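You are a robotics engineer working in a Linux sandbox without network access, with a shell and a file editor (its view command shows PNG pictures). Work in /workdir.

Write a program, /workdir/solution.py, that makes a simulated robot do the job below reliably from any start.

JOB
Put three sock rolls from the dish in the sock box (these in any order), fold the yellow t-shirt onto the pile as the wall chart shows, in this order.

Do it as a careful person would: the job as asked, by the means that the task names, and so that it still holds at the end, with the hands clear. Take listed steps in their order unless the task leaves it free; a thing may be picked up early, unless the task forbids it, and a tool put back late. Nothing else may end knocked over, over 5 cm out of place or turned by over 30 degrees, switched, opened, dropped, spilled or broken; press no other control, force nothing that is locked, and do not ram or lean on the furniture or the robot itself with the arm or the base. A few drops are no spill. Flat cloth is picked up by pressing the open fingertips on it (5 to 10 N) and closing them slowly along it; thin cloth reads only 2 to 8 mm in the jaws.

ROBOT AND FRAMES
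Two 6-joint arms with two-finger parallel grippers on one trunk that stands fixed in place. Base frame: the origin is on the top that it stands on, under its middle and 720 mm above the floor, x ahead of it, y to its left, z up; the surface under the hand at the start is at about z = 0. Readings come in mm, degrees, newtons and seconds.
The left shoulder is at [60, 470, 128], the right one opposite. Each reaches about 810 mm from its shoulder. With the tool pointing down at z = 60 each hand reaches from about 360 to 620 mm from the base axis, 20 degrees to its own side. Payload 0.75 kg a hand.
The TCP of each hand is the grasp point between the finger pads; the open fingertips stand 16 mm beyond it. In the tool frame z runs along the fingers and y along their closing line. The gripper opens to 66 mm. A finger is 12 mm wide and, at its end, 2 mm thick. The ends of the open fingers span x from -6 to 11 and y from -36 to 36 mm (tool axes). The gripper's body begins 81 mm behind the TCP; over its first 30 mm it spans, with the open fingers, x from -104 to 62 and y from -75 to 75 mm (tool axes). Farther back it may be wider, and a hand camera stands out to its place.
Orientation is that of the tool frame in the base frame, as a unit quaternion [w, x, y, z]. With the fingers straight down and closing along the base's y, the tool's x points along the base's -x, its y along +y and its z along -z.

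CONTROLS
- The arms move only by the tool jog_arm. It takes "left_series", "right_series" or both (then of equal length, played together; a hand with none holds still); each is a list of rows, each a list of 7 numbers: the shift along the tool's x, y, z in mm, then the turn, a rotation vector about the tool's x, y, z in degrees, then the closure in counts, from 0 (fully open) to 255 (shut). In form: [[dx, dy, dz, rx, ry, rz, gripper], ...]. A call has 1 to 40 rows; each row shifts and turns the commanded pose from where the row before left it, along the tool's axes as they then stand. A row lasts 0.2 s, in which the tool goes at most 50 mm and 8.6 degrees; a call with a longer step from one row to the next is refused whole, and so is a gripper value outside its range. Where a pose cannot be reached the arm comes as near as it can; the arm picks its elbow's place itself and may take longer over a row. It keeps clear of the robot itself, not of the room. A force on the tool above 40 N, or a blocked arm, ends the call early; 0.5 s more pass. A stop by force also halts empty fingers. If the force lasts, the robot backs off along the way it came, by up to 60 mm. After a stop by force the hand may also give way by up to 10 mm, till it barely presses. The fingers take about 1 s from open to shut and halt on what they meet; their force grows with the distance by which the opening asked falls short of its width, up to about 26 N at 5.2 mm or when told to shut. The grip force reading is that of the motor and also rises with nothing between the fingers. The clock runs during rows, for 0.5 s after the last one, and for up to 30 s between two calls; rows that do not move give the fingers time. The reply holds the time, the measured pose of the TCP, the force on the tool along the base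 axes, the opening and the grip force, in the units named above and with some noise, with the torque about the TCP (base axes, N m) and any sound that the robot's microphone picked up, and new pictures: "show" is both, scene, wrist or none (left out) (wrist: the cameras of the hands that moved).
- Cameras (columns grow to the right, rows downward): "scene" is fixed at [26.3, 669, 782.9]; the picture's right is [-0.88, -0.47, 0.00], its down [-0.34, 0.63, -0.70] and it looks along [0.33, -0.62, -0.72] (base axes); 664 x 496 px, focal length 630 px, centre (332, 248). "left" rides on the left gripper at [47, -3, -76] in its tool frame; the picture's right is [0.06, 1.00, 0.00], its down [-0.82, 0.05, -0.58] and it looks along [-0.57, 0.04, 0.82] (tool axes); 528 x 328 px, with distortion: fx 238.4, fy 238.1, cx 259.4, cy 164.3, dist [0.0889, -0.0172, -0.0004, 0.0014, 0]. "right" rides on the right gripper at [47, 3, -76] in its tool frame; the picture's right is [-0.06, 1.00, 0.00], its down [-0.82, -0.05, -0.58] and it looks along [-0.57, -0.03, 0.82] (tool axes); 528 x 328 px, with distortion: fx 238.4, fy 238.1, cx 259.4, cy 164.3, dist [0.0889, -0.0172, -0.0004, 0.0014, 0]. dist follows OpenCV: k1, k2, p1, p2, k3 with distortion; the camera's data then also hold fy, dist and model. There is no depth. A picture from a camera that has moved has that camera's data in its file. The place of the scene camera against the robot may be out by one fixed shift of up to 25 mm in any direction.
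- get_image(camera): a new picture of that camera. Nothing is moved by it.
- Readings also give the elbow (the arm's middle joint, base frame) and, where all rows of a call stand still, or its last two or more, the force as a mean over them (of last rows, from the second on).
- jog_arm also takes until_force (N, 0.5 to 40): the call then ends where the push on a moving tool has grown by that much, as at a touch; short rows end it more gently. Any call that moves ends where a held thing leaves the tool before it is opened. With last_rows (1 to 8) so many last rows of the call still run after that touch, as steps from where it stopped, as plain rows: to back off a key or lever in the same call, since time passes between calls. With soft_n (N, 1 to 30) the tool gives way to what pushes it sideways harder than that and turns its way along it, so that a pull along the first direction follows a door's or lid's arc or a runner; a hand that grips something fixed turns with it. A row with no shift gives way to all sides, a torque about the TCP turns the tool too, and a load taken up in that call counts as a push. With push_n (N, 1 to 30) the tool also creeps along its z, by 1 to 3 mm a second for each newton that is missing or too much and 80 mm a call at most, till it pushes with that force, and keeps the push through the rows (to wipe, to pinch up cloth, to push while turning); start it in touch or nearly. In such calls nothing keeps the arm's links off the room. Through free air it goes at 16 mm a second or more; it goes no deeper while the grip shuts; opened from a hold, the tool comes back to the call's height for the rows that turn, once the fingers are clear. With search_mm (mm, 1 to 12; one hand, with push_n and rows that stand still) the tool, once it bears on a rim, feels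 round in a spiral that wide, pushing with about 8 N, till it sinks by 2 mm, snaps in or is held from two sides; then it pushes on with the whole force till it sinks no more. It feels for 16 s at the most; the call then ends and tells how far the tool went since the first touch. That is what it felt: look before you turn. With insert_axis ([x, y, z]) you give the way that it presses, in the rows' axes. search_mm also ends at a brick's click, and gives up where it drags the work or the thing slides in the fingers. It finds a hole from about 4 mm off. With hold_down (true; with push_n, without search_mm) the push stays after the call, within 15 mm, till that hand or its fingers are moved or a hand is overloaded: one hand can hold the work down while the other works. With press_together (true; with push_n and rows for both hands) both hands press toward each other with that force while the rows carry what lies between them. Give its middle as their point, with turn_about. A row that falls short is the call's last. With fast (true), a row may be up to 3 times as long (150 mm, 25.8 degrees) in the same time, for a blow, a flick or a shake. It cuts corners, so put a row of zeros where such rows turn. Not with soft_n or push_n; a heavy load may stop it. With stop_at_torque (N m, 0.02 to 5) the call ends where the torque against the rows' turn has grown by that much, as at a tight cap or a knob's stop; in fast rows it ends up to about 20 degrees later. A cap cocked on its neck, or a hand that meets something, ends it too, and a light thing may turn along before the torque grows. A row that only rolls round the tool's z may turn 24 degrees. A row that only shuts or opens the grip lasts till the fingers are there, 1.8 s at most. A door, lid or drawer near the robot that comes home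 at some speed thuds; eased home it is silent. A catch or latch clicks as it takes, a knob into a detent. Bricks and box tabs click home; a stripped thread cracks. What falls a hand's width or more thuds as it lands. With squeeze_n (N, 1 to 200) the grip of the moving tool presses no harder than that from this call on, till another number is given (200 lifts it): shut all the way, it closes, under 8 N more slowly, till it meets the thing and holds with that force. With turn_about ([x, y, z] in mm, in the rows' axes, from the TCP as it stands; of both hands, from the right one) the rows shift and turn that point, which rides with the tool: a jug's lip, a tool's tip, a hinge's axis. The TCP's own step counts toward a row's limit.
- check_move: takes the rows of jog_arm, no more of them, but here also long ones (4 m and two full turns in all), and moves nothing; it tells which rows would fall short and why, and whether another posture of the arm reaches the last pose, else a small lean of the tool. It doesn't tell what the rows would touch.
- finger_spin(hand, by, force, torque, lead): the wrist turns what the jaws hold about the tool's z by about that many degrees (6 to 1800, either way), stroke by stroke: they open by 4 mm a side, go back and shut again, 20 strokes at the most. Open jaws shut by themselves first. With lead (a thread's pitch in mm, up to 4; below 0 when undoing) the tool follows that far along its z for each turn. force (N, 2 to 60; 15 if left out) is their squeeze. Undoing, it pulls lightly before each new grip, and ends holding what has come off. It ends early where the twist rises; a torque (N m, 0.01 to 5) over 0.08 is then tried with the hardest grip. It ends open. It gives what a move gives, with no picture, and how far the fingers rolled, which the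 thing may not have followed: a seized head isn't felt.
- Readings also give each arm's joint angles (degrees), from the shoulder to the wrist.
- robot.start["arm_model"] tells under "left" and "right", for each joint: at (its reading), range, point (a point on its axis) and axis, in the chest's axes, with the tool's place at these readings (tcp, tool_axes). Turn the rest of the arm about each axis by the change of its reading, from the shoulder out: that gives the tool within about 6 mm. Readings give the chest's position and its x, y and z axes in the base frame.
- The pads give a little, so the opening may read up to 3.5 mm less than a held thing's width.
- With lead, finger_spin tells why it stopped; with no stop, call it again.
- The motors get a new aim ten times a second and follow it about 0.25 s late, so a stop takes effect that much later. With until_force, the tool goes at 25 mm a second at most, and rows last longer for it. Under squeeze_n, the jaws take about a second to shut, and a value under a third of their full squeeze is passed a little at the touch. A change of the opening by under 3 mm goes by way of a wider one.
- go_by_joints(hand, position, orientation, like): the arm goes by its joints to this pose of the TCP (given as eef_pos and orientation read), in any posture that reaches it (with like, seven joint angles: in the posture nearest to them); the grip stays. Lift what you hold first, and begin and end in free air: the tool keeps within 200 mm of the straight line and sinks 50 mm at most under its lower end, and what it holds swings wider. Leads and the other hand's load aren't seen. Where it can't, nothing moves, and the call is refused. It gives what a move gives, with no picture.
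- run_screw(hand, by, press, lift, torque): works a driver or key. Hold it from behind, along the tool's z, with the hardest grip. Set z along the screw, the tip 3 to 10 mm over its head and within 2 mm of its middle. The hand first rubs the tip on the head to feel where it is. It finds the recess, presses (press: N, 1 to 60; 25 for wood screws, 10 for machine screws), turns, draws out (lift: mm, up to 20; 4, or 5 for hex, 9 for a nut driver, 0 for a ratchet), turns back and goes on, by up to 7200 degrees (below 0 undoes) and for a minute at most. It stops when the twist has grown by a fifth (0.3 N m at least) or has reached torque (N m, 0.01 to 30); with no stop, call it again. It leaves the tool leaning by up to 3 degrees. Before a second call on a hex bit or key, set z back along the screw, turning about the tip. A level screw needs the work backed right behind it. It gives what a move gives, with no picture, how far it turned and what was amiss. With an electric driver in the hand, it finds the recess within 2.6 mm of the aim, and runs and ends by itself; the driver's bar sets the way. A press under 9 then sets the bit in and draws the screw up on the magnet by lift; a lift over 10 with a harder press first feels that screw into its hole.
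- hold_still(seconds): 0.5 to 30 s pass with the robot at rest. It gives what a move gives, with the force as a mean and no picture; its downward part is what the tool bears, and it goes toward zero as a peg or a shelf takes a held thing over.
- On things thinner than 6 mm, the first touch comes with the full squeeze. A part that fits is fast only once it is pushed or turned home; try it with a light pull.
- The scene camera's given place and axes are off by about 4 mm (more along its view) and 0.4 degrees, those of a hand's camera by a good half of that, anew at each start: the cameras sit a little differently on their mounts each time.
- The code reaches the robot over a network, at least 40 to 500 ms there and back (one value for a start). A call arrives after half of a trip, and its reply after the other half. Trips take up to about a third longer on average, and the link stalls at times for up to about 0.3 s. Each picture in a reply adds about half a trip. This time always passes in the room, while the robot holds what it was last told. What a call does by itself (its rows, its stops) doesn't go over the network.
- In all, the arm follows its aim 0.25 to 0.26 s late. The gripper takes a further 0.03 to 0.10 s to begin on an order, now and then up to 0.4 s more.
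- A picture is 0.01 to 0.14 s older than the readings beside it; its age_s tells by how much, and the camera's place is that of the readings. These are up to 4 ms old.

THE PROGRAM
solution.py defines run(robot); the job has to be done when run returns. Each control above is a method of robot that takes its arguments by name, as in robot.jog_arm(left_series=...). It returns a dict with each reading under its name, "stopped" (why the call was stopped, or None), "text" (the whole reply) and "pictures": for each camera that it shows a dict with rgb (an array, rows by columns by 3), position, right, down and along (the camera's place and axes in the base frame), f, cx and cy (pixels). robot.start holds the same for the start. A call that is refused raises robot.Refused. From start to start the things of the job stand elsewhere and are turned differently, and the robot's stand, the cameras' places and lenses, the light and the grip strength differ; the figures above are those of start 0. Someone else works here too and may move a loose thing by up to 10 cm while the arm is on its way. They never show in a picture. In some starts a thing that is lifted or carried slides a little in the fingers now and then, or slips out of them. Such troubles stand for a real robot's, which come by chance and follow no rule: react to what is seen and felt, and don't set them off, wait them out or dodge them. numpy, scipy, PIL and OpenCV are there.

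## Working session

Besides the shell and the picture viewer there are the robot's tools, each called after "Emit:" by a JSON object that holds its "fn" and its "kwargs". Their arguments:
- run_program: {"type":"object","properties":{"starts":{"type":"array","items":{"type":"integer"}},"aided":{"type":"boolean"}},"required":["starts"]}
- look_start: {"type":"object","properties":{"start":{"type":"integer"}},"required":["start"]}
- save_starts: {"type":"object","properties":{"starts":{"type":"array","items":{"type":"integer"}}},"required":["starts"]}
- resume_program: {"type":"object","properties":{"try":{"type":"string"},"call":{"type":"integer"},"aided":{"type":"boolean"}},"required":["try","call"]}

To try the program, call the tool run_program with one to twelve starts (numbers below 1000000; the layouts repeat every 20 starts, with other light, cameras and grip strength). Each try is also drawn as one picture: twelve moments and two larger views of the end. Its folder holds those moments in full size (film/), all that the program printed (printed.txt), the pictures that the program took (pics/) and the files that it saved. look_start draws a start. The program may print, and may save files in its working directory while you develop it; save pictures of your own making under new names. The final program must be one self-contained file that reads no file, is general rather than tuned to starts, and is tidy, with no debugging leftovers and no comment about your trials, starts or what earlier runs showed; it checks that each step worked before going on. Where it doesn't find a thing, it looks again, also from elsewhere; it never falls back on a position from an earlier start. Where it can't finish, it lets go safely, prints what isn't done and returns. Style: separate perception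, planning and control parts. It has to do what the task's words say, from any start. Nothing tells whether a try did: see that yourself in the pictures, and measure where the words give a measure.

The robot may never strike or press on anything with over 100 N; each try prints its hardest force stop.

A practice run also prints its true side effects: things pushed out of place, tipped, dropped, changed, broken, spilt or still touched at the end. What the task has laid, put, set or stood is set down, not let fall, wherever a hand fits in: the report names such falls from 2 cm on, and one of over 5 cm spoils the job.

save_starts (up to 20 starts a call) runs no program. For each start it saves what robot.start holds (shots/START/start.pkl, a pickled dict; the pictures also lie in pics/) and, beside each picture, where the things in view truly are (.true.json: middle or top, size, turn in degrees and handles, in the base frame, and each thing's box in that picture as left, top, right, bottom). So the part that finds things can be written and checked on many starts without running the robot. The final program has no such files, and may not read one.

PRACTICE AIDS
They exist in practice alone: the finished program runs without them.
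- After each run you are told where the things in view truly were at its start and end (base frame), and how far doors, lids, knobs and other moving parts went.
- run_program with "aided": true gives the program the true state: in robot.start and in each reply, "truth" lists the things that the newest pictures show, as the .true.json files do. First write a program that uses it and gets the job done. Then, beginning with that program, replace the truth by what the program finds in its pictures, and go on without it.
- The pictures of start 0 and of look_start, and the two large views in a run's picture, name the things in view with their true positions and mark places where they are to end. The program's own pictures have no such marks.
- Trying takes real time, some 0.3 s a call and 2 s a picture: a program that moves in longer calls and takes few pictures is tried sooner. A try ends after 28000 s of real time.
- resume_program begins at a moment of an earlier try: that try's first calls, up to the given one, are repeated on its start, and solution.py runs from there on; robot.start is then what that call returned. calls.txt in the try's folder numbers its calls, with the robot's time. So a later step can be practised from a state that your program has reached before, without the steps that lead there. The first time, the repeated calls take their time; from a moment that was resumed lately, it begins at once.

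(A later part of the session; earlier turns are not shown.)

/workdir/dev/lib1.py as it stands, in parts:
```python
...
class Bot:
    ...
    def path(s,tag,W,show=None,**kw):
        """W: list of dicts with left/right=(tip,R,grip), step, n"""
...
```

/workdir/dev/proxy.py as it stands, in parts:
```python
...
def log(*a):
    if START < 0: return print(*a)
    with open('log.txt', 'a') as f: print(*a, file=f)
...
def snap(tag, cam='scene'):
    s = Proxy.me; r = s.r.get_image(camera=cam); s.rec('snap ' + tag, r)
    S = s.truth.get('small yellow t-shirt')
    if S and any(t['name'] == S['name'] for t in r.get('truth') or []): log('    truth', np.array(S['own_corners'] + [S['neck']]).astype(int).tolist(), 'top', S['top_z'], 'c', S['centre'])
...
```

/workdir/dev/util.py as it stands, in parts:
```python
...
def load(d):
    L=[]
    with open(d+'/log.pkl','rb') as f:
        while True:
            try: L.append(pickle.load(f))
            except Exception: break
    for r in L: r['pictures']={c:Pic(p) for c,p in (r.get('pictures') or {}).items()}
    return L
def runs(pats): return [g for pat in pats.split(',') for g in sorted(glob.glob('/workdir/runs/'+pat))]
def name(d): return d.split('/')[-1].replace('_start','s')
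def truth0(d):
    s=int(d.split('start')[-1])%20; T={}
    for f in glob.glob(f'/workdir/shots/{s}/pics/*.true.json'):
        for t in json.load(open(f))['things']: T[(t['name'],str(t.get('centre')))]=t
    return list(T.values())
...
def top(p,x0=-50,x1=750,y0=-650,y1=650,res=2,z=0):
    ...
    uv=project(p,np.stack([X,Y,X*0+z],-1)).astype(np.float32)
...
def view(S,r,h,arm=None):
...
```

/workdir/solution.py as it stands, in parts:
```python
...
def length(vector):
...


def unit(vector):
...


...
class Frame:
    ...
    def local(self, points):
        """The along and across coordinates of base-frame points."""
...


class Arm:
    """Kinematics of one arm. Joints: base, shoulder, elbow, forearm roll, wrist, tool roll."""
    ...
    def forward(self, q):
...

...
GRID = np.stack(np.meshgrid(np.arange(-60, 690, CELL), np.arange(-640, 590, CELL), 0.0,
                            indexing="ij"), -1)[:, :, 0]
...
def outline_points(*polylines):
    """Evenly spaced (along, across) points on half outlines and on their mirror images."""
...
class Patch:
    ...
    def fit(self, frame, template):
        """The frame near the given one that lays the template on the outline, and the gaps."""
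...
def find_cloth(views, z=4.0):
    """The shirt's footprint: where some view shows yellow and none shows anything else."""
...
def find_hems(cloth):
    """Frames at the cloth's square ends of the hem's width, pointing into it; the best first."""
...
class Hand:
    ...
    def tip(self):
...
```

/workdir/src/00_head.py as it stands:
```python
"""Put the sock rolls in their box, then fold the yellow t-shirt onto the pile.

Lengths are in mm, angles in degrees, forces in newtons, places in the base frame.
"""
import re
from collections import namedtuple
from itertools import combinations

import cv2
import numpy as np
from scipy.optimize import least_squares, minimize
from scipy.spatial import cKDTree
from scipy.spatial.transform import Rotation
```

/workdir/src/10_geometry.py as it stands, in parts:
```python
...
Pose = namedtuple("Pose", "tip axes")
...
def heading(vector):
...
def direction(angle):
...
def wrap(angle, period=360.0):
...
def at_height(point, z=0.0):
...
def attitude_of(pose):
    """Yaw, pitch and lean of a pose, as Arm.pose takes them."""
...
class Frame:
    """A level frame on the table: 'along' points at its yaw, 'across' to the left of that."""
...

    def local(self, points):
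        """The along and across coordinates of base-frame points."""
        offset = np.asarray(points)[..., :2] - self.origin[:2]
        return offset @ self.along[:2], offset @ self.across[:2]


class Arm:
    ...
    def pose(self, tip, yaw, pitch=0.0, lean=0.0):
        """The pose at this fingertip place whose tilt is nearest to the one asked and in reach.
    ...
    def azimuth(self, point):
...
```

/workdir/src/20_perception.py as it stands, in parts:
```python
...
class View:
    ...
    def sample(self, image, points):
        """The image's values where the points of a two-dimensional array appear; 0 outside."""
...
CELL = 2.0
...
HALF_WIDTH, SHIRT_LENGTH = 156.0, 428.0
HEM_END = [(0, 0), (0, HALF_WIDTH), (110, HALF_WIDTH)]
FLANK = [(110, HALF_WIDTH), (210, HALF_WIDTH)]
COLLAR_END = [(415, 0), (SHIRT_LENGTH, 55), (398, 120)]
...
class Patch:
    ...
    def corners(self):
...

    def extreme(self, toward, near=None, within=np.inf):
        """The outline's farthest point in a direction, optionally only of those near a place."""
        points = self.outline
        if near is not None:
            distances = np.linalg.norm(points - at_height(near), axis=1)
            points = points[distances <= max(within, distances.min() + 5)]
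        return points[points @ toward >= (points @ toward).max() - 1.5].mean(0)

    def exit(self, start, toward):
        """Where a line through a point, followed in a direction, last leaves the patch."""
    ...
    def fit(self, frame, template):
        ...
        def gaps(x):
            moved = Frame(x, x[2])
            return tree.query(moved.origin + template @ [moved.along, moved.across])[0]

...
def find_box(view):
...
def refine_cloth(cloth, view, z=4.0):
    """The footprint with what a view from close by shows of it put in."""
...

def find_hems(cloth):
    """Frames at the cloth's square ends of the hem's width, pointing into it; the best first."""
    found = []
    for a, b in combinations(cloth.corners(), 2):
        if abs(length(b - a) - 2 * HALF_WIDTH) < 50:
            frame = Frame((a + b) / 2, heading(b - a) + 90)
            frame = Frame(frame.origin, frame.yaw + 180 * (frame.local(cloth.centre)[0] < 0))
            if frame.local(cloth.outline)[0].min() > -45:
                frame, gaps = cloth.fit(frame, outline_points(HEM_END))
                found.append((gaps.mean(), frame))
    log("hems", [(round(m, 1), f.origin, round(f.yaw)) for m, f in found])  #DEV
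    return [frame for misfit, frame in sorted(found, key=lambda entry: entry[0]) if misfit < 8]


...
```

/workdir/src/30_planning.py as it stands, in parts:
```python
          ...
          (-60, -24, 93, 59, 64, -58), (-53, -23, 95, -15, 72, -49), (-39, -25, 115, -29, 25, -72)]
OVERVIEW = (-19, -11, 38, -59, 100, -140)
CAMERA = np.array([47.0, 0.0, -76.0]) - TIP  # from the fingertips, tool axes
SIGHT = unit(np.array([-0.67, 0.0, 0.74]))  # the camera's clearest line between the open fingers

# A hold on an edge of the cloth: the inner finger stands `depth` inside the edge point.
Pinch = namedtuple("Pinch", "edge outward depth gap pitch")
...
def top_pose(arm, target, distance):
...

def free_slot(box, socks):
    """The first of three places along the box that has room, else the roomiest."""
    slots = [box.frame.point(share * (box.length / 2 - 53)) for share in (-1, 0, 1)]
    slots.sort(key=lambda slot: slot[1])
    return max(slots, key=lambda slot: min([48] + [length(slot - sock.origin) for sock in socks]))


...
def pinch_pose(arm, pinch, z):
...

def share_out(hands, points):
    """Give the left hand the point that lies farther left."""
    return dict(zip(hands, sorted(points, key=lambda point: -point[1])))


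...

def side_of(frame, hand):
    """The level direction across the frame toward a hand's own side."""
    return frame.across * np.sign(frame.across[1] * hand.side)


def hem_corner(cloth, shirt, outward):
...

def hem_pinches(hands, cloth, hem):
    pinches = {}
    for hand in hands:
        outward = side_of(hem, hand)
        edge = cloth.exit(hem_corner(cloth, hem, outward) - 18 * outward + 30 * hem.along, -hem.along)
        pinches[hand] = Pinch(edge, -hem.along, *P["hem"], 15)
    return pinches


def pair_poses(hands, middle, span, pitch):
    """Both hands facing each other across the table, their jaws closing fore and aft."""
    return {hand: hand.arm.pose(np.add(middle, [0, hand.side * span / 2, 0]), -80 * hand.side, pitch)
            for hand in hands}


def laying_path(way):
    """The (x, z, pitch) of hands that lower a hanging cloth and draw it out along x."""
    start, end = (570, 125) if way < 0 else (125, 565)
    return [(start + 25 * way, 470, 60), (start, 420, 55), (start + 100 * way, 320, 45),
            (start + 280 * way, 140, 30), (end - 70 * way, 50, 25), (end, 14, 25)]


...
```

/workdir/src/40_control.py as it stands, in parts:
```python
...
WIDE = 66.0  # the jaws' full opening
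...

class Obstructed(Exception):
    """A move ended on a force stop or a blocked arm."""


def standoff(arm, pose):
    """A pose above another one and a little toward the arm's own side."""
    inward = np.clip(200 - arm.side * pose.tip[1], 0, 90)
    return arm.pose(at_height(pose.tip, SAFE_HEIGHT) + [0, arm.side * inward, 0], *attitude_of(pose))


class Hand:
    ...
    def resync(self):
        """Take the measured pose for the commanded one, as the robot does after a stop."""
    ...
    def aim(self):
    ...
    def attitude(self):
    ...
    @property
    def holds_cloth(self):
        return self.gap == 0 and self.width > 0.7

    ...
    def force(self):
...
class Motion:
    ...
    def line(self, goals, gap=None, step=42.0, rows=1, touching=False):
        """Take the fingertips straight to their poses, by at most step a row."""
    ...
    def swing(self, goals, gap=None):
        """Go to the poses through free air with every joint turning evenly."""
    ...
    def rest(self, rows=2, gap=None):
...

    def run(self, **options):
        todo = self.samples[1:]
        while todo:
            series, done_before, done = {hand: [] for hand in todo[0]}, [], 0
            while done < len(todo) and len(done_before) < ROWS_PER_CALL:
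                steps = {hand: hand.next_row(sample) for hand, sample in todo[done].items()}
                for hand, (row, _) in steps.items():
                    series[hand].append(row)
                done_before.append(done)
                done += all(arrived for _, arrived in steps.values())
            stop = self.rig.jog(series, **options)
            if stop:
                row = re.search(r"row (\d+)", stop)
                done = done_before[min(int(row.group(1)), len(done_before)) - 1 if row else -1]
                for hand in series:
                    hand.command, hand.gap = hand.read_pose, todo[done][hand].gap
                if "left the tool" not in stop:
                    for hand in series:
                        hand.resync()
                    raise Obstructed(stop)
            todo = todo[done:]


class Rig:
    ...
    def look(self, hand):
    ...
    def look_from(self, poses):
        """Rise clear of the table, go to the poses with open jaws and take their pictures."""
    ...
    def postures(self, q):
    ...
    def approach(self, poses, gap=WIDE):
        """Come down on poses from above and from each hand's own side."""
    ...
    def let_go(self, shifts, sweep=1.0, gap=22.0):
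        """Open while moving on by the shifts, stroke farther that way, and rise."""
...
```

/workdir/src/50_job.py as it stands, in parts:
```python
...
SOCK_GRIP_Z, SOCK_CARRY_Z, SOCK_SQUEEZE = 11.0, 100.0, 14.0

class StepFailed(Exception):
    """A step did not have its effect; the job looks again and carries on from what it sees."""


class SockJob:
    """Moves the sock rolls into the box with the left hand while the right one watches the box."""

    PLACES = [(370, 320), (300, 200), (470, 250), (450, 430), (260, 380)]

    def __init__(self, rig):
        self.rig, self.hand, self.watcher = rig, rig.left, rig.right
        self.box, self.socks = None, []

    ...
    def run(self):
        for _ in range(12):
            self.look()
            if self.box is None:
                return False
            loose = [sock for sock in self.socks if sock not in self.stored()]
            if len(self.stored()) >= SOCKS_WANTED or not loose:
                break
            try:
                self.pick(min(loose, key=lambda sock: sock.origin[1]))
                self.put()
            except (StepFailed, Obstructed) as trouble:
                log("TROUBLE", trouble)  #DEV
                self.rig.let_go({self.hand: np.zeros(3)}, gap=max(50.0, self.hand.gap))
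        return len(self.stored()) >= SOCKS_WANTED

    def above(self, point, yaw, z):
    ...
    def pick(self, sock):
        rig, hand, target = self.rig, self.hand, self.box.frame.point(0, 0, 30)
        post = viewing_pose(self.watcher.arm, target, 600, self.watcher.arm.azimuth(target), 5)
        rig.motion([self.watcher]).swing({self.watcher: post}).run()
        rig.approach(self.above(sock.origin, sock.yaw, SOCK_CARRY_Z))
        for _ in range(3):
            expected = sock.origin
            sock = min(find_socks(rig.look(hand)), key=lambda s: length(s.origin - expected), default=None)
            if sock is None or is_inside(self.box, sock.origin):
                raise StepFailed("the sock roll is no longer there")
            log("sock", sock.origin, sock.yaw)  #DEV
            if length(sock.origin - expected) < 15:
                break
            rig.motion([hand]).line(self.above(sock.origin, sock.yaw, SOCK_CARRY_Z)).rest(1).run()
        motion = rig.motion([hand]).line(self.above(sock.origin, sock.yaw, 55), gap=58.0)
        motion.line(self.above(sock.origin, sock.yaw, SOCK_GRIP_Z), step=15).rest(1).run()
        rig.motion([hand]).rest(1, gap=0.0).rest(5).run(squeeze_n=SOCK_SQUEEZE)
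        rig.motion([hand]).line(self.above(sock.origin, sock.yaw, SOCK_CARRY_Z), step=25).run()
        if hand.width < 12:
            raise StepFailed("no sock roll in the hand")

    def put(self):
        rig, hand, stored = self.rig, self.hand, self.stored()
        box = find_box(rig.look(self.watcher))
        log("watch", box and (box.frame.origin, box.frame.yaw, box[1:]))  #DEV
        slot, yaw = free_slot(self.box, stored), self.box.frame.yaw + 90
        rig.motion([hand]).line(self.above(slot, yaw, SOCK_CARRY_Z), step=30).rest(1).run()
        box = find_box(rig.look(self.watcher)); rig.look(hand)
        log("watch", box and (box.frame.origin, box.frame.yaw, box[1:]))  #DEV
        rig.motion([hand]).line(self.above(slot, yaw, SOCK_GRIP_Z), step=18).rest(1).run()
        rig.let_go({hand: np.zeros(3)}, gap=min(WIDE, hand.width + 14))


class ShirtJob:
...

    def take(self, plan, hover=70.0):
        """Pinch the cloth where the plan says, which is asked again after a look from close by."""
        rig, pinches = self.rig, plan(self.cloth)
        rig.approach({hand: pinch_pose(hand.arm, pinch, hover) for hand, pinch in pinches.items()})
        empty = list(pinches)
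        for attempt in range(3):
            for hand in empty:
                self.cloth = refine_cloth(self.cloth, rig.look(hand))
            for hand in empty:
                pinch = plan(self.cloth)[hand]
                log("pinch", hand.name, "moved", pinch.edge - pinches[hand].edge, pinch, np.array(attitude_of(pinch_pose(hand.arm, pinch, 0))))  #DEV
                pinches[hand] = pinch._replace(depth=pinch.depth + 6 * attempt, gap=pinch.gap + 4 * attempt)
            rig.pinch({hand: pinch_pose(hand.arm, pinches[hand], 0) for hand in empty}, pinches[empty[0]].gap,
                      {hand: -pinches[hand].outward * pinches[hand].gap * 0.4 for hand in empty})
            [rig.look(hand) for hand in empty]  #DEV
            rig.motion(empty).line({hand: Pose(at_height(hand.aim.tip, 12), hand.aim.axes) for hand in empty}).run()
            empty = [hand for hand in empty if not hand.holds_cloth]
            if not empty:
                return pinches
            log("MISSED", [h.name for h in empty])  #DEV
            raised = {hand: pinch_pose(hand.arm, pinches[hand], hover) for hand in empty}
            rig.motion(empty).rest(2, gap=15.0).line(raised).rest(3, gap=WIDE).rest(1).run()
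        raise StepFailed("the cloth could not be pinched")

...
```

```bash
cd /workdir && cat >> dev/util.py <<'E'
def arms_of(S,d):
    st=pickle.load(open(d+'/state.pkl','rb')); A={}
    for h,s,v in zip(('left','right'),(1,-1),st['arms']):
        a=A[h]=S.Arm(s); a.offsets,a.camera_error,a.table_tint=v[:6],v[6:12],v[12:]
    return A
def looks(S,d):
    """(n, [left,right] views, truth) for each overview look"""
    L=load(d); A=arms_of(S,d)
    for i,r in enumerate(L):
        if re.match('snap look',r['tag']) and 'left' in L[i-2]['pictures'] and 'right' in L[i-1]['pictures']:
            T=[t for q in L[i-2:i+1] for t in q.get('truth') or [] if 'yellow' in t['name']]
            yield r['n'],[view(S,L[i-2],'left',A['left']),view(S,L[i-1],'right',A['right'])],T and T[-1],r['tag']
E
cat > tmp/t1.py <<'E'
import sys; sys.path.insert(0,'/workdir/dev')
from util import *
import solution as S
S.log=lambda *a:0
for d in runs('008*'):
    for k,(n,V,T,_) in enumerate(looks(S,d)):
        if k>3 or k==0: continue
        c=S.find_cloth(V)
        if c is None: continue
        H=S.find_hems(c); o=[]
        for h in H[:2]: o.append((round(c.fit(h,S.outline_points(S.HEM_END))[1].mean(),1),round(h.yaw)))
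        s=''
        if H:
            F,g=c.fit(H[0],S.outline_points(S.HEM_END,S.COLLAR_END)); a,b=F.local(c.outline)
            P=S.outline_points([(110,148),(258,148),(380,126)]); P=F.origin+P@[F.along,F.across]; I=np.round((P-S.GRID[0,0])[:,:2]/2).astype(int)
            s=f"body {g.mean():.1f} {np.percentile(g,95):.0f} in {c.mask[np.clip(I[:,0],0,374),I[:,1]].mean():.2f} len {a.min():.0f} {a.max():.0f} w {np.ptp(b[abs(a-80)<10]):.0f}"
        print(name(d),n,int(c.area/1000),T['lies_open'],T['top_z'],np.array(o).tolist(),s)
E
python3 tmp/t1.py; sed -n 30,50p dev/x1.py | cut -c1-220
```

```text
008s40 107 99 0.67 31.0 [[2.4, -12.0], [2.4, -12.0]] body 38.3 123 in 0.65 len -4 326 w 317
008s40 122 125 0.86 32.0 [[4.0, 178.0], [4.0, 178.0]] body 6.9 31 in 0.69 len -2 431 w 296
008s40 145 133 0.91 35.0 [[2.5, -178.0], [2.5, -178.0]] body 3.7 11 in 1.00 len -7 424 w 313
        rig.motion(H).line({h:h.arm.pose(h.aim.tip+UP*60+S.along*pull+out[h]*3,*h.attitude) for h in H}).rest(2).run(); snap('up')
        rig.let_go({h:11*out[h] for h in H},sweep=2)
    job.look(); return find_spread_shirt(job.cloth,[S]+find_hems(job.cloth)) or job.cloth.fit(S,outline_points(HEM_END,FLANK))[0]
def sides(job,S):
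    f=86; c0=job.cloth
    for h in job.hands:
        o=side_of(S,h); tip=c0.extreme(unit(o+.25*S.along),S.point(320)+200*o,110); u=(tip-S.origin)@o; log('sleeve',u,S.local(tip)[0])
        edge_arc(job,lambda c:{h:Pinch(c.extreme(unit(o+.25*S.along),tip,60)-6*S.along,o,*P['edge'],0)},u-f,20)
        edge_arc(job,lambda c:{h:Pinch(c.exit(hem_corner(c,S,o)+18*S.along-30*o,o),o,*P['edge'],0)},156-f,14)
    job.look()
def hem_up(job,S):
    rig=job.rig; H=job.hands
    F,g=job.cloth.fit(S,outline_points([(0,0),(0,92),(400,92)],[(415,0),(428,55)])); a,c=F.local(job.cloth.outline)
    log('strip',F.origin,F.yaw,g.mean(),'len',a.min(),a.max(),[(v,c[abs(a-v)<6].min().round(),c[abs(a-v)<6].max().round()) for v in(15,100,200,300,385)])
    out={h:side_of(F,h) for h in H}
    p=job.take(lambda c:{h:Pinch(c.exit(F.point(40)+58*out[h],-F.along),-F.along,*P['hem'],30) for h in H})
    A={h:arc(h.aim.tip,at_height(h.aim.tip+F.along*(400-2*p[h].depth),P['zrel']),.72,10) for h in H}
    m=rig.motion(H)
    for i in range(10): m.line({h:h.arm.pose(A[h][i],heading(-out[h]),30) for h in H},step=35)
    m.run(); snap('hem'); rig.let_go({h:11*F.along for h in H},sweep=3); job.look(); return F
def carry(job,F):Traceback (most recent call last):
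  File "/workdir/tmp/t1.py", line 16, in <module>
    s=f"body {g.mean():.1f} {np.percentile(g,95):.0f} in {c.mask[np.clip(I[:,0],0,374),I[:,1]].mean():.2f} len {a.min():.0f} {a.max():.0f} w {np.ptp(b[abs(a-80)<10]):.0f}"
                                                          ~~~~~~^^^^^^^^^^^^^^^^^^^^^^^^^^^^^^
IndexError: index 615 is out of bounds for axis 1 with size 615
```

```bash
cd /workdir && sed -i 's/,I\[:,1\]\]/,np.clip(I[:,1],0,614)]/; s/for h in H\[:2\]/for h in H[:1]/' tmp/t1.py && python3 tmp/t1.py
```

```text
008s40 107 99 0.67 31.0 [[2.4, -12.0]] body 38.3 123 in 0.65 len -4 326 w 317
008s40 122 125 0.86 32.0 [[4.0, 178.0]] body 6.9 31 in 0.69 len -2 431 w 296
008s40 145 133 0.91 35.0 [[2.5, -178.0]] body 3.7 11 in 1.00 len -7 424 w 313
008s41 110 42 0.27 88.0 [[6.9, 99.0]] body 78.8 265 in 0.12 len -9 210 w 246
008s42 106 61 0.12 633.0 [[2.3, 90.0]] body 47.8 183 in 0.21 len -0 300 w 320
008s43 109 95 0.65 36.0 [[2.3, 18.0]] body 39.1 129 in 0.54 len -4 329 w 319
008s43 124 130 0.88 31.0 [[2.9, -180.0]] body 4.5 11 in 0.88 len -2 433 w 300
008s43 144 118 0.82 41.0 [[1.7, -177.0]] body 21.3 67 in 0.88 len -2 365 w 311
008s45 131 88 0.59 47.0 [[4.3, -13.0]] body 47.7 153 in 0.60 len -6 291 w 309
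008s45 147 45 0.32 57.0 [[5.6, 81.0]] body 77.8 251 in 0.02 len -5 195 w 302
008s45 162 123 0.84 38.0 [[5.5, -88.0]] body 17.4 51 in 0.62 len -2 386 w 298
008s46 107 92 0.63 44.0 [[2.7, 10.0]] body 42.2 136 in 0.60 len -4 305 w 317
008s46 122 134 0.9 31.0 [[2.6, 179.0]] body 3.4 10 in 0.98 len -2 428 w 304
008s46 139 135 0.92 37.0 [[2.5, 179.0]] body 6.2 15 in 1.00 len 0 418 w 308
008s47 108 79 0.55 45.0 [[5.1, -16.0]] body 54.5 172 in 0.50 len -6 279 w 307
008s47 124 121 0.84 30.0 [[3.1, 2.0]] body 8.3 22 in 0.83 len -14 412 w 304
008s47 139 124 0.85 30.0 [[2.9, 2.0]] body 7.5 20 in 0.90 len -0 416 w 303
008s48 109 98 0.67 27.0 [[2.4, -14.0]] body 40.3 129 in 0.67 len -4 297 w 319
008s48 125 38 0.29 72.0 [[6.4, -81.0]] body 92.2 306 in 0.10 len -21 163 w 278
008s48 140 125 0.84 28.0 [[4.6, -97.0]] body 5.8 12 in 0.50 len -1 422 w 301
008s49 109 101 0.68 33.0 [[2.6, -9.0]] body 38.4 123 in 0.63 len -4 311 w 320
008s49 125 133 0.91 24.0 [[1.5, -180.0]] body 2.4 7 in 1.00 len -0 427 w 310
008s49 145 134 0.92 30.0 [[1.5, 178.0]] body 2.4 6 in 1.00 len -1 426 w 313
008s50 110 47 0.31 44.0 [] 
008s50 129 93 0.62 37.0 [[2.2, 4.0]] body 45.7 148 in 0.63 len -5 287 w 314
008s50 144 134 0.92 31.0 [[1.8, 0.0]] body 2.8 6 in 1.00 len -2 427 w 310
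008s51 109 91 0.65 39.0 [[2.6, -26.0]] body 37.6 127 in 0.58 len -5 362 w 313
008s51 124 113 0.79 35.0 [[4.3, 178.0]] body 10.7 46 in 0.50 len -1 414 w 300
008s51 140 125 0.86 34.0 [[4.2, -177.0]] body 5.9 19 in 0.85 len -3 430 w 298
```

```bash
cd /workdir && grep -E '^(9[89]|10[0-6]) ' runs/008_start42/log.txt | cut -c1-200;  grep -E '^(9[89]|10[0-9]) ' runs/008_start44/log.txt | cut -c1-200; python3 dev/show.py '008_start42' 4 .7 'left:^(89|104) ' 'right:^(90|105) '
```

```text
98 spread.hang_and_lay r3 t163.9 real338  | l [295 184 488] e[ 1 -3 -2] F[ 4 -5  5] w4.0 | r [ 291 -215  488] e[-3  3 -2] F[4 5 6] w4.0
99 spread.hang_and_lay r3 t165.3 real351  | l [295 200 489] e[ 1 -5 -1] F[ 4 -8  5] w4.0 | r [ 291 -232  489] e[-3  4 -1] F[4 8 6] w4.0
100 spread.hang_and_lay r3 t166.8 real365  | l [293 213 488] e[-1 -9 -2] F[  4 -14   5] w4.0 | r [ 291 -245  490] e[-3  8  0] F[ 5 13  6] w2.6
101 spread.hang_and_lay r24 t172.4 real431  | l [560 200  16] e[-5 -8  2] F[-8 -1  0] w4.0 | r [ 562 -234   18] e[-3  5  4] F[-9  2  0] w2.6
102 hang_and_lay.let_go r7 t174.8 real453  | l [587 210  87] e[0 2 3] F[-1  0 -4] w22.4 | r [ 587 -243   82] e[ 0 -4 -2] F[-2  0 -4] w21.4
103 spread.look r27 t181.1 real503  | l [204 223 623] e[-2 -2  3] F[1 0 1] w64.7 | r [ 201 -223  622] e[-5  3  1] F[2 1 7] w64.0
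104 spread.look img  
105 spread.look img  
106 snap look  
98 spread.hang_and_lay r3 t159.6 real332  | l [283 126 489] e[ 0 -1 -1] F[ 5 -5  6] w6.5 | r [ 283 -249  489] e[ 0  1 -1] F[4 2 5] w4.2
99 spread.hang_and_lay r3 t161.0 real344  | l [283 141 489] e[ 0 -2 -1] F[ 4 -5  6] w6.5 | r [ 283 -268  489] e[ 0  0 -1] F[4 3 5] w4.2
100 spread.hang_and_lay r3 t162.4 real356  | l [281 159 488] e[-2 -3 -2] F[ 5 -8  6] w6.3 | r [ 279 -284  489] e[-4  1 -1] F[3 4 4] w4.2
101 spread.hang_and_lay r3 t163.8 real376 stopped in row 3 (right hand): the held thing left the tool; the comma | l [285 177 490] e[ 2 -1  0] F[ 4 -4  6] w6.3 | r [ 281 -303  488] e[-2  0 -2] F[ 0  1
102 spread.hang_and_lay r1 t164.7 real388  | l [283 177 487] e[ 0 -1 -3] F[ 5 -3  6] w6.1 | r [ 279 -302  489] e[-4  1 -1] F[-3  1 -7] w0.0
103 spread.hang_and_lay r3 t166.1 real403  | l [284 196 489] e[ 1  0 -1] F[ 4 -3  6] w6.3 | r [ 281 -319  490] e[-2  1  0] F[-3  1 -7] w0.0
104 spread.hang_and_lay r3 t167.5 real414  | l [283 213 490] e[0 0 0] F[ 4 -3  6] w6.3 | r [ 282 -337  490] e[-1  1  0] F[-3  2 -6] w0.0
105 spread.hang_and_lay r3 t168.9 real426  | l [282 231 489] e[-1  0 -1] F[ 4 -2  5] w6.3 | r [ 281 -356  490] e[-2 -1  0] F[-3  2 -6] w0.0
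106 spread.hang_and_lay r28 t170.3 real437  | l [185 231 475] e[-380    0  461] F[ 2 -1  5] w6.1 | r [ 209 -356  479] e[-356    0  465] F[3 1 5] w0.0
4
```

View /workdir/tmp/m.png

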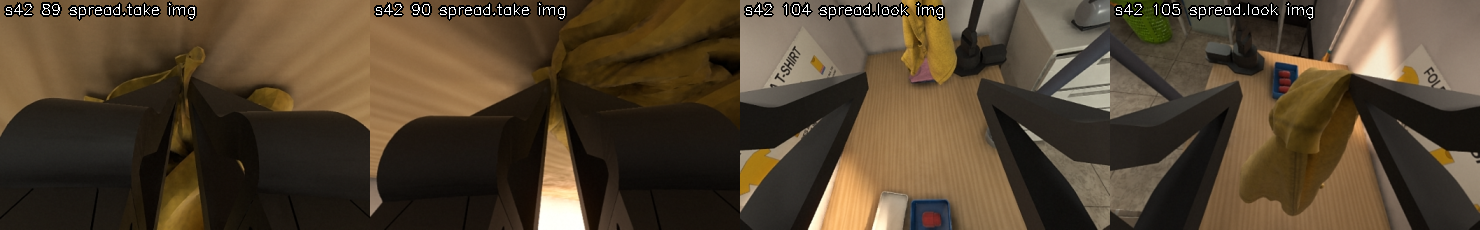

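```bash
cd /workdir && python3 - <<'E'
import sys; sys.path.insert(0,'dev')
from util import *
for s in range(20):
    st=pickle.load(open(f'shots/{s}/start.pkl','rb')); p=st['pictures']['scene']
    pile=[t for t in truth0(f'x_start{s}') if 'pink' in t['name']][0]
    im=top(p,150,650,-800,-560,2).astype(float); t=np.log(im[...,2]+6)-np.log(im[...,0]+6); t=cv2.GaussianBlur(t,(0,0),1.5)
    g=(t[:,:-4]-t[:,4:]); ys=-560-2*(g.argmax(1)+2); xs=650-2*np.arange(len(ys))
    print(s,pile['centre'][:2],pile['yaw']+90,[int(np.median(ys[abs(xs-x)<50])) for x in(200,300,400,500,600)])
E
```

```text
0 [382.0, -460.0] -12.0 [-680, -678, -676, -676, -674]
1 [399.0, -445.0] 18.0 [-566, -654, -690, -690, -668]
2 [282.0, -434.0] -3.0 [-564, -616, -656, -656, -656]
3 [420.0, -439.0] -5.0 [-654, -654, -652, -766, -716]
4 [357.0, -435.0] -14.0 [-676, -676, -676, -676, -676]
5 [374.0, -440.0] -1.0 [-670, -676, -676, -638, -618]
6 [431.0, -452.0] 7.0 [-676, -776, -738, -694, -658]
7 [382.0, -448.0] -12.0 [-702, -702, -702, -702, -702]
8 [397.0, -453.0] -23.0 [-702, -700, -706, -728, -618]
9 [383.0, -457.0] -16.0 [-564, -588, -602, -696, -696]
10 [352.0, -449.0] 19.0 [-746, -680, -638, -686, -654]
11 [301.0, -461.0] 14.0 [-674, -610, -662, -598, -652]
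12 [369.0, -439.0] -17.0 [-564, -590, -590, -626, -650]
13 [432.0, -445.0] 1.0 [-564, -652, -636, -652, -650]
14 [402.0, -434.0] -31.0 [-564, -564, -610, -674, -674]
15 [295.0, -441.0] 22.0 [-564, -652, -704, -706, -692]
16 [387.0, -443.0] 10.0 [-564, -564, -564, -564, -564]
17 [410.0, -452.0] -15.0 [-564, -600, -662, -678, -686]
18 [440.0, -449.0] -4.0 [-564, -598, -696, -700, -700]
19 [405.0, -439.0] 19.0 [-564, -600, -646, -646, -644]
```

```bash
cd /workdir && python3 - <<'E'
import sys; sys.path.insert(0,'dev')
from util import *
import solution as S
from scipy.optimize import minimize
A=S.Arm(1); T=np.array([370,-400,45.]); best=[]
rng=np.random.default_rng(0)
def parts(q):
    p=A.forward(q); c=p.tip+p.axes@S.CAMERA; s=p.axes@S.SIGHT; d=T-c
    return c,np.degrees(np.arccos(np.clip(s@S.unit(d),-1,1))),np.degrees(np.arccos(-S.unit(d)[2])),S.length(d),p
def cost(q):
    c,e,ang,dist,p=parts(q); return e**2*.2+ang+dist/25
for k in range(12):
    r=minimize(cost,[-70,30,50,rng.uniform(-140,140),60,rng.uniform(-160,160)],bounds=[(-100,0),(-50,60),(38,150),(-140,140),(25,115),(-155,155)])
    c,e,ang,dist,p=parts(r.x); print(r.x.round(),c.round(),round(e),round(ang),round(dist),p.tip.round())
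E
```

```text
[ -68.   40.   38.  -20.   25. -155.] [ 286. -153.  399.] 0 36 440 [ 308. -231.  337.]
[ -68.   40.   38.  -20.   25. -155.] [ 286. -153.  399.] 0 36 440 [ 308. -231.  337.]
[-73.  40.  38.  20.  25. 155.] [ 279. -156.  399.] 0 36 440 [ 311. -230.  337.]
[-73.  40.  38.  20.  25. 155.] [ 279. -156.  399.] 0 36 440 [ 311. -230.  337.]
[-73.  40.  38.  20.  25. 155.] [ 279. -156.  399.] 0 36 440 [ 311. -230.  337.]
[ -68.   40.   38.  -20.   25. -155.] [ 286. -153.  399.] 0 36 440 [ 308. -231.  337.]
[ -68.   40.   38.  -20.   25. -155.] [ 286. -153.  399.] 0 36 440 [ 308. -231.  337.]
[ -68.   40.   38.  -20.   25. -155.] [ 286. -153.  399.] 0 36 440 [ 308. -231.  337.]
[-73.  40.  38.  20.  25. 155.] [ 279. -156.  399.] 0 36 440 [ 311. -230.  337.]
[ -68.   40.   38.  -20.   25. -155.] [ 286. -153.  399.] 0 36 440 [ 308. -231.  337.]
[ -68.   40.   38.  -20.   25. -155.] [ 286. -153.  399.] 0 36 440 [ 308. -231.  337.]
[-73.  40.  38.  20.  25. 155.] [ 279. -156.  399.] 0 36 440 [ 311. -230.  337.]
```

```bash
cd /workdir && cp -r src tmp/src_v1 && python3 - <<'E'
import re
def sub(f,a,b,n=1):
    t=open(f).read(); assert a in t,(f,a); open(f,'w').write(t.replace(a,b,n))
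def cut(f,a,b,new):
    t=open(f).read(); i=t.index(a); j=t.index(b,i) if b else len(t); open(f,'w').write(t[:i]+new+t[j:])
G,P,L,C,J=['src/'+n for n in('10_geometry.py','20_perception.py','30_planning.py','40_control.py','50_job.py')]
sub(G,'''    def local(self, points):''','''    def place(self, template):
        """The base-frame points of an array of (along, across) pairs."""
        return self.origin + template @ [self.along, self.across]

    def local(self, points):''')
sub(P,'FLANK = [(110, HALF_WIDTH), (210, HALF_WIDTH)]','INSIDE_FLANK = [(110, 148), (258, 148), (380, 126)]')
sub(P,'''            moved = Frame(x, x[2])
            return tree.query(moved.origin + template @ [moved.along, moved.across])[0]''','''            return tree.query(Frame(x, x[2]).place(template))[0]''')
sub(P,'''    def extreme(self''','''    def covers(self, points):
        cells = np.clip((points - GRID[0, 0])[:, :2] / CELL, 0, np.subtract(self.mask.shape, 1))
        return self.mask[tuple(cells.round().astype(int).T)]

    def extreme(self''')
cut(P,'def find_hems',None,'''def find_hem(cloth):
    """A frame at the cloth's squarest end of the hem's width, pointing into it."""
    best, least = None, 6.5
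    for a, b in combinations(cloth.corners() if cloth.area > 65000 else [], 2):
        if abs(length(b - a) - 2 * HALF_WIDTH) < 50:
            frame = Frame((a + b) / 2, heading(b - a) + 90)
            frame = Frame(frame.origin, frame.yaw + 180 * (frame.local(cloth.centre)[0] < 0))
            if frame.local(cloth.outline)[0].min() > -45:
                frame, gaps = cloth.fit(frame, outline_points(HEM_END))
                if gaps.mean() < least:
                    best, least = frame, gaps.mean()
    log("hem", best and (round(least, 1), best.origin, round(best.yaw)), cloth.area)  #DEV
    return best


def find_flat_shirt(cloth, hem, slack):
    """The frame from the hem's middle toward the collar, if the body lies flat."""
    frame, gaps = cloth.fit(hem, outline_points(HEM_END, COLLAR_END))
    lacking = 1 - cloth.covers(frame.place(outline_points(INSIDE_FLANK))).mean()
    log("body", frame.origin, round(frame.yaw, 1), gaps.mean().round(1), round(lacking, 2))  #DEV
    return frame if gaps.mean() < 4.5 * slack and lacking < 0.07 * slack ** 2 else None
''')
sub(L,'OVERVIEW = (-19, -11, 38, -59, 100, -140)\n','OVERVIEW = (-19, -11, 38, -59, 100, -140)\nACROSS_THE_TABLE = (-68, 34, 38, -20, 33, -155)\n')
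cut(L,'def share_out','def side_of','''def holding_points(cloth, whim):
    """Two outer points to hang rumpled cloth by; whim varies the choice after fruitless hangs."""
    def merit(pair):
        span = length(pair[1] - pair[0])
        across = Frame(pair[0], heading(pair[1] - pair[0])).local(cloth.outline)[1]
        overhang = min(across.max(), -across.min()) * (cloth.area > 55000)
        return min(span, 660 - span) - overhang + whim * np.random.random()

    return max(combinations(cloth.corners(), 2), key=merit)


def share_out(hands, points):
    """A point for each hand, such that the arms do not cross."""
    def ways(order):
        return sum(length(point - hand.arm.shoulder) for hand, point in zip(hands, order))

    return dict(zip(hands, min(permutations(points), key=ways)))


def tip_pinch(arm, cloth, tip):
    """A hold just inside an outer point of rumpled cloth."""
    outward = unit(tip - cloth.centre)
    spot = cloth.extreme(outward, tip, 30) - 22 * outward
    return Pinch(spot, direction(arm.azimuth(spot) + 90), 20, 40, 20)


''')
sub('src/00_head.py','import combinations','import combinations, permutations')
cut(L,'def hem_pinches','def pair_poses','''def edge_pinch(edge, outward, pitch=0.0):
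    return Pinch(edge, outward, 26, 36, pitch)


def hem_pinch(cloth, hem, outward):
    inside = hem_corner(cloth, hem, outward) - 18 * outward + 30 * hem.along
    return edge_pinch(cloth.exit(inside, -hem.along), -hem.along, 15)


def shoulder_pinch(cloth, shirt, outward):
    return edge_pinch(cloth.exit(shirt.point(300) + SHOULDER_HOLD * outward, shirt.along), shirt.along, 15)


''')
sub(L,'(570, 125) if way < 0','(570, 145) if way < 0')
sub(L,'(end - 70 * way, 50, 25), (end, 14, 25)]','(end - 70 * way, 50, 25), (end, last, 25)]')
sub(L,'def laying_path(way):','def laying_path(way, last=14):')
sub(L,'# A hold on an edge','SHOULDER_HOLD = 125.0\n\n# A hold on an edge')
cut(C,'class Obstructed','def standoff','''class StepFailed(Exception):
    """A step did not have its effect; the job looks again and carries on from what it sees."""


''')
sub(C,'''    def holds_cloth(self):
        return self.gap == 0 and self.width > 0.7''','''    def holds(self):
        return self.gap == 0 and self.width > 1.4''')
sub(C,'''        todo = self.samples[1:]
''','''        todo = self.samples[1:]
        holders = [hand for hand, sample in self.samples[-1].items() if hand.holds and sample.gap == 0]
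''')
sub(C,'''                if "left the tool" not in stop:
                    for hand in series:
                        hand.resync()
                    raise Obstructed(stop)
            todo''','''            blocked = stop and "left the tool" not in stop
            if blocked or (keep_hold and not all(hand.holds for hand in holders)):
                for hand in series if stop else []:
                    hand.resync()
                raise StepFailed(stop if blocked else "the hold has slipped")
            todo''')
sub(C,'def run(self, **options):','def run(self, keep_hold=True, **options):')
cut(J,'class StepFailed','class SockJob','')
sub(J,'except (StepFailed, Obstructed) as','except StepFailed as')
cut(J,'        box = find_box(rig.look(self.watcher))\n','        rig.motion([hand]).line(self.above(slot, yaw, SOCK_GRIP_Z), step=18)','''        for _ in range(3):
            slot, yaw = free_slot(self.box, stored), self.box.frame.yaw + 90
            rig.motion([hand]).line(self.above(slot, yaw, SOCK_CARRY_Z), step=30).rest(1).run()
            box = find_box(rig.look(self.watcher))
            log("watch", box and (box.frame.origin - self.box.frame.origin, wrap(box.frame.yaw - self.box.frame.yaw, 180), box[1:]))  #DEV
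            if box is None or not has_moved(self.box, box):
                break
            moved = Frame(box.frame.origin, self.box.frame.yaw + wrap(box.frame.yaw - self.box.frame.yaw, 180))
            stored = [Frame(moved.point(*self.box.frame.local(sock.origin)), 0) for sock in stored]
            self.box = self.box._replace(frame=moved)
''')
sub(L,'def free_slot','''def has_moved(before, now):
    return (length(now.frame.origin - before.frame.origin) > 14
            or abs(wrap(now.frame.yaw - before.frame.yaw, 180)) > 10)


def free_slot''')
cut(J,'    def take(self',None,'''    def take(self, hands, plan, hover=70.0):
        """Pinch the cloth where the plan says, which is asked again after a look from close by."""
        rig, pinches = self.rig, {hand: plan(hand) for hand in hands}
        rig.approach({hand: pinch_pose(hand.arm, pinch, hover) for hand, pinch in pinches.items()})
        for attempt in range(3):
            for hand in hands:
                self.cloth = refine_cloth(self.cloth, rig.look(hand))
                pinch = plan(hand)
                log("pinch", hand.name, "moved", pinch.edge - pinches[hand].edge, pinch.edge, np.array(attitude_of(pinch_pose(hand.arm, pinch, 0))))  #DEV
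                if length(pinch.edge - pinches[hand].edge) > 45:
                    raise StepFailed("the shirt has moved")
                pinches[hand] = pinch._replace(depth=pinch.depth + 6 * attempt, gap=pinch.gap + 8 * attempt)
            rig.pinch({hand: pinch_pose(hand.arm, pinches[hand], 0) for hand in hands}, pinches[hands[0]].gap,
                      {hand: -pinches[hand].outward * pinches[hand].gap * 0.4 for hand in hands})
            lifted = {hand: Pose(at_height(hand.aim.tip, 14), hand.aim.axes) for hand in hands}
            rig.motion(hands).line(lifted).run(keep_hold=False)
            hands = [hand for hand in hands if not hand.holds]
            if not hands:
                return pinches
            log("MISSED", [h.name for h in hands])  #DEV
            raised = {hand: pinch_pose(hand.arm, pinches[hand], hover) for hand in hands}
            rig.motion(hands).rest(2, gap=15.0).line(raised).rest(3, gap=WIDE).rest(1).run()
        raise StepFailed("the cloth could not be pinched")

    def stretch(self, centre, span):
        """Part the hands until the cloth between them begins to pull; tell a span without pull."""
        rig, pulls = self.rig, []
        while span < 440:
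            span += 30
            rig.motion(self.hands).line(pair_poses(self.hands, centre, span, 60)).rest().run()
            pulls.append((rig.right.force[1] - rig.left.force[1]) / 2)
            if pulls[-1] > min(*pulls, 5.5) + 1.5:
                return span - 35
        return span - 10

    def hang_and_lay(self, way, span=None, last=14):
        """Lift the cloth with both hands, stretch it unless its span is known, and lay it out."""
        rig, hands, (left, right) = self.rig, self.hands, self.hands
        x = float(np.clip((left.tip[0] + right.tip[0]) / 2, 280, 400))
        first = span or min(length(left.tip - right.tip), 430)
        motion = rig.motion(hands).line({h: h.arm.pose(at_height(h.aim.tip, 80), *h.attitude) for h in hands})
        motion.line(pair_poses(hands, (x, self.middle, 300), first, 40))
        motion.line(pair_poses(hands, (x, self.middle, 490), first, 60)).run()
        span = span or self.stretch((x, self.middle, 490), first)
        snap("hang")  #DEV
        motion = rig.motion(hands)
        for x, z, pitch in laying_path(way, last):
            motion.line(pair_poses(hands, (x, self.middle, z), span, pitch))
        motion.run()
        rig.let_go({hand: np.array([11.0 * way, 0, 0]) for hand in hands})

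    def lay_by_edge(self, frame, pinch_at, way, last=14):
        pinches = self.take(self.hands, lambda hand: pinch_at(self.cloth, frame, side_of(frame, hand)))
        self.hang_and_lay(way, length(np.subtract(*(pinch.edge for pinch in pinches.values()))) + 6, last)

    def lay_by_tips(self, points):
        tips = share_out(self.hands, points)
        if all(length((tip - hand.arm.shoulder)[:2]) < 715 for hand, tip in tips.items()):
            self.take(self.hands, lambda hand: tip_pinch(hand.arm, self.cloth, tips[hand]), hover=130.0)
            return self.hang_and_lay(1)
        tip = min(self.cloth.corners(), key=lambda corner: length(corner - [330, self.middle, 0]))
        hand = self.rig.left if self.cloth.centre[1] > 0 else self.rig.right
        self.take([hand], lambda hand: tip_pinch(hand.arm, self.cloth, tip), hover=130.0)
        self.lay_alone(hand)

    def lay_alone(self, hand):
        """Lower what one hand holds into the middle of the table."""
        other, = set(self.hands) - {hand}
        self.rig.look_from({other: self.rig.postures(OVERVIEW)[other]})
        spot = np.array([330.0, self.middle, 0.0])
        motion = self.rig.motion([hand])
        for point, z, pitch in ((hand.aim.tip, 480, 60), (spot - [0, 60 * hand.side, 0], 480, 60),
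                                (spot, 200, 35), (spot + [0, 130 * hand.side, 0], 20, 20)):
            motion.swing({hand: hand.arm.pose(at_height(point, z), hand.arm.azimuth(point), pitch)})
        motion.run(keep_hold=False)
        self.rig.let_go({hand: np.zeros(3)})

    def recover(self, trouble):
        """After a failed step, set down what is still held and free the hands."""
        log("TROUBLE", trouble)  #DEV
        for _ in range(3):
            try:
                holders = [hand for hand in self.hands if hand.holds]
                if len(holders) == 1 and holders[0].tip[2] > 100:
                    self.lay_alone(holders[0])
                elif holders:
                    low = {hand: hand.arm.pose(at_height(hand.aim.tip, min(hand.aim.tip[2], 70)), hand.attitude[0], 25)
                           for hand in holders}
                    self.rig.motion(low).line(low).run(keep_hold=False)
                low = [hand for hand in self.hands if hand.tip[2] < 100]
                return self.rig.let_go(dict.fromkeys(low, np.zeros(3))) if low else None
            except StepFailed:
                continue

    def spread(self):
        """Hang the shirt and lay it out anew until it lies flat, square and face down."""
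        settled = not P["shoulder"]  #DEV
        for attempt in range(10):
            try:
                self.look()
                hem = find_hem(self.cloth)
                shirt = hem and find_flat_shirt(self.cloth, hem, 1 + 0.2 * max(0, attempt - 3))
                if hem is None:
                    self.lay_by_tips(holding_points(self.cloth, 15 * attempt))
                elif abs(wrap(hem.yaw, 180)) > 40:
                    self.lay_by_tips([hem_corner(self.cloth, hem, side * hem.across) for side in (1, -1)])
                elif not shirt or abs(wrap(shirt.yaw, 180)) > 10 or length(shirt.point(214) - [355, self.middle, 0]) > 45:
                    self.lay_by_edge(hem, hem_pinch, -np.sign(hem.along[0]))
                elif not self.is_face_down(shirt):
                    if P["shoulder"]: settled = True; self.lay_by_edge(shirt, shoulder_pinch, -np.sign(shirt.along[0]), 30); continue  #DEV
                    self.lay_by_edge(shirt, hem_pinch, np.sign(shirt.along[0]), 45)
                elif not settled: settled = True; self.lay_by_edge(shirt, shoulder_pinch, np.sign(shirt.along[0]), 30)  #DEV
                else:
                    return shirt
            except StepFailed as trouble:
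                self.recover(trouble)
            if attempt == 6: break  #DEV
        raise StepFailed("the shirt would not spread")

    def is_face_down(self, shirt):
        hand = self.rig.right
        self.rig.look_from({hand: top_pose(hand.arm, shirt.point(SHIRT_LENGTH - 45), 230)})
        return cheat_face(self, shirt)
''')
E
python3 - <<'E'
import sys; sys.path.insert(0,'/workdir/dev')
from util import *
for d,n in(('008_start50',144),('008_start49',125)):
    r=[r for r in load('/workdir/runs/'+d) if r['n']==n][0]; print([ (t['own_corners'],t['neck']) for t in r['truth'] if 'yellow' in t['name']])
E
```

```text
[([[100.0, -171.0, 10.0], [99.0, 135.0, 2.0], [412.0, 167.0, 7.0], [391.0, -190.0, 1.0]], [521.0, -17.0, 2.0])]
[([[591.0, 108.0, 17.0], [590.0, -183.0, 24.0], [287.0, -272.0, 10.0], [240.0, 63.0, 15.0]], [178.0, -53.0, 2.0])]
```

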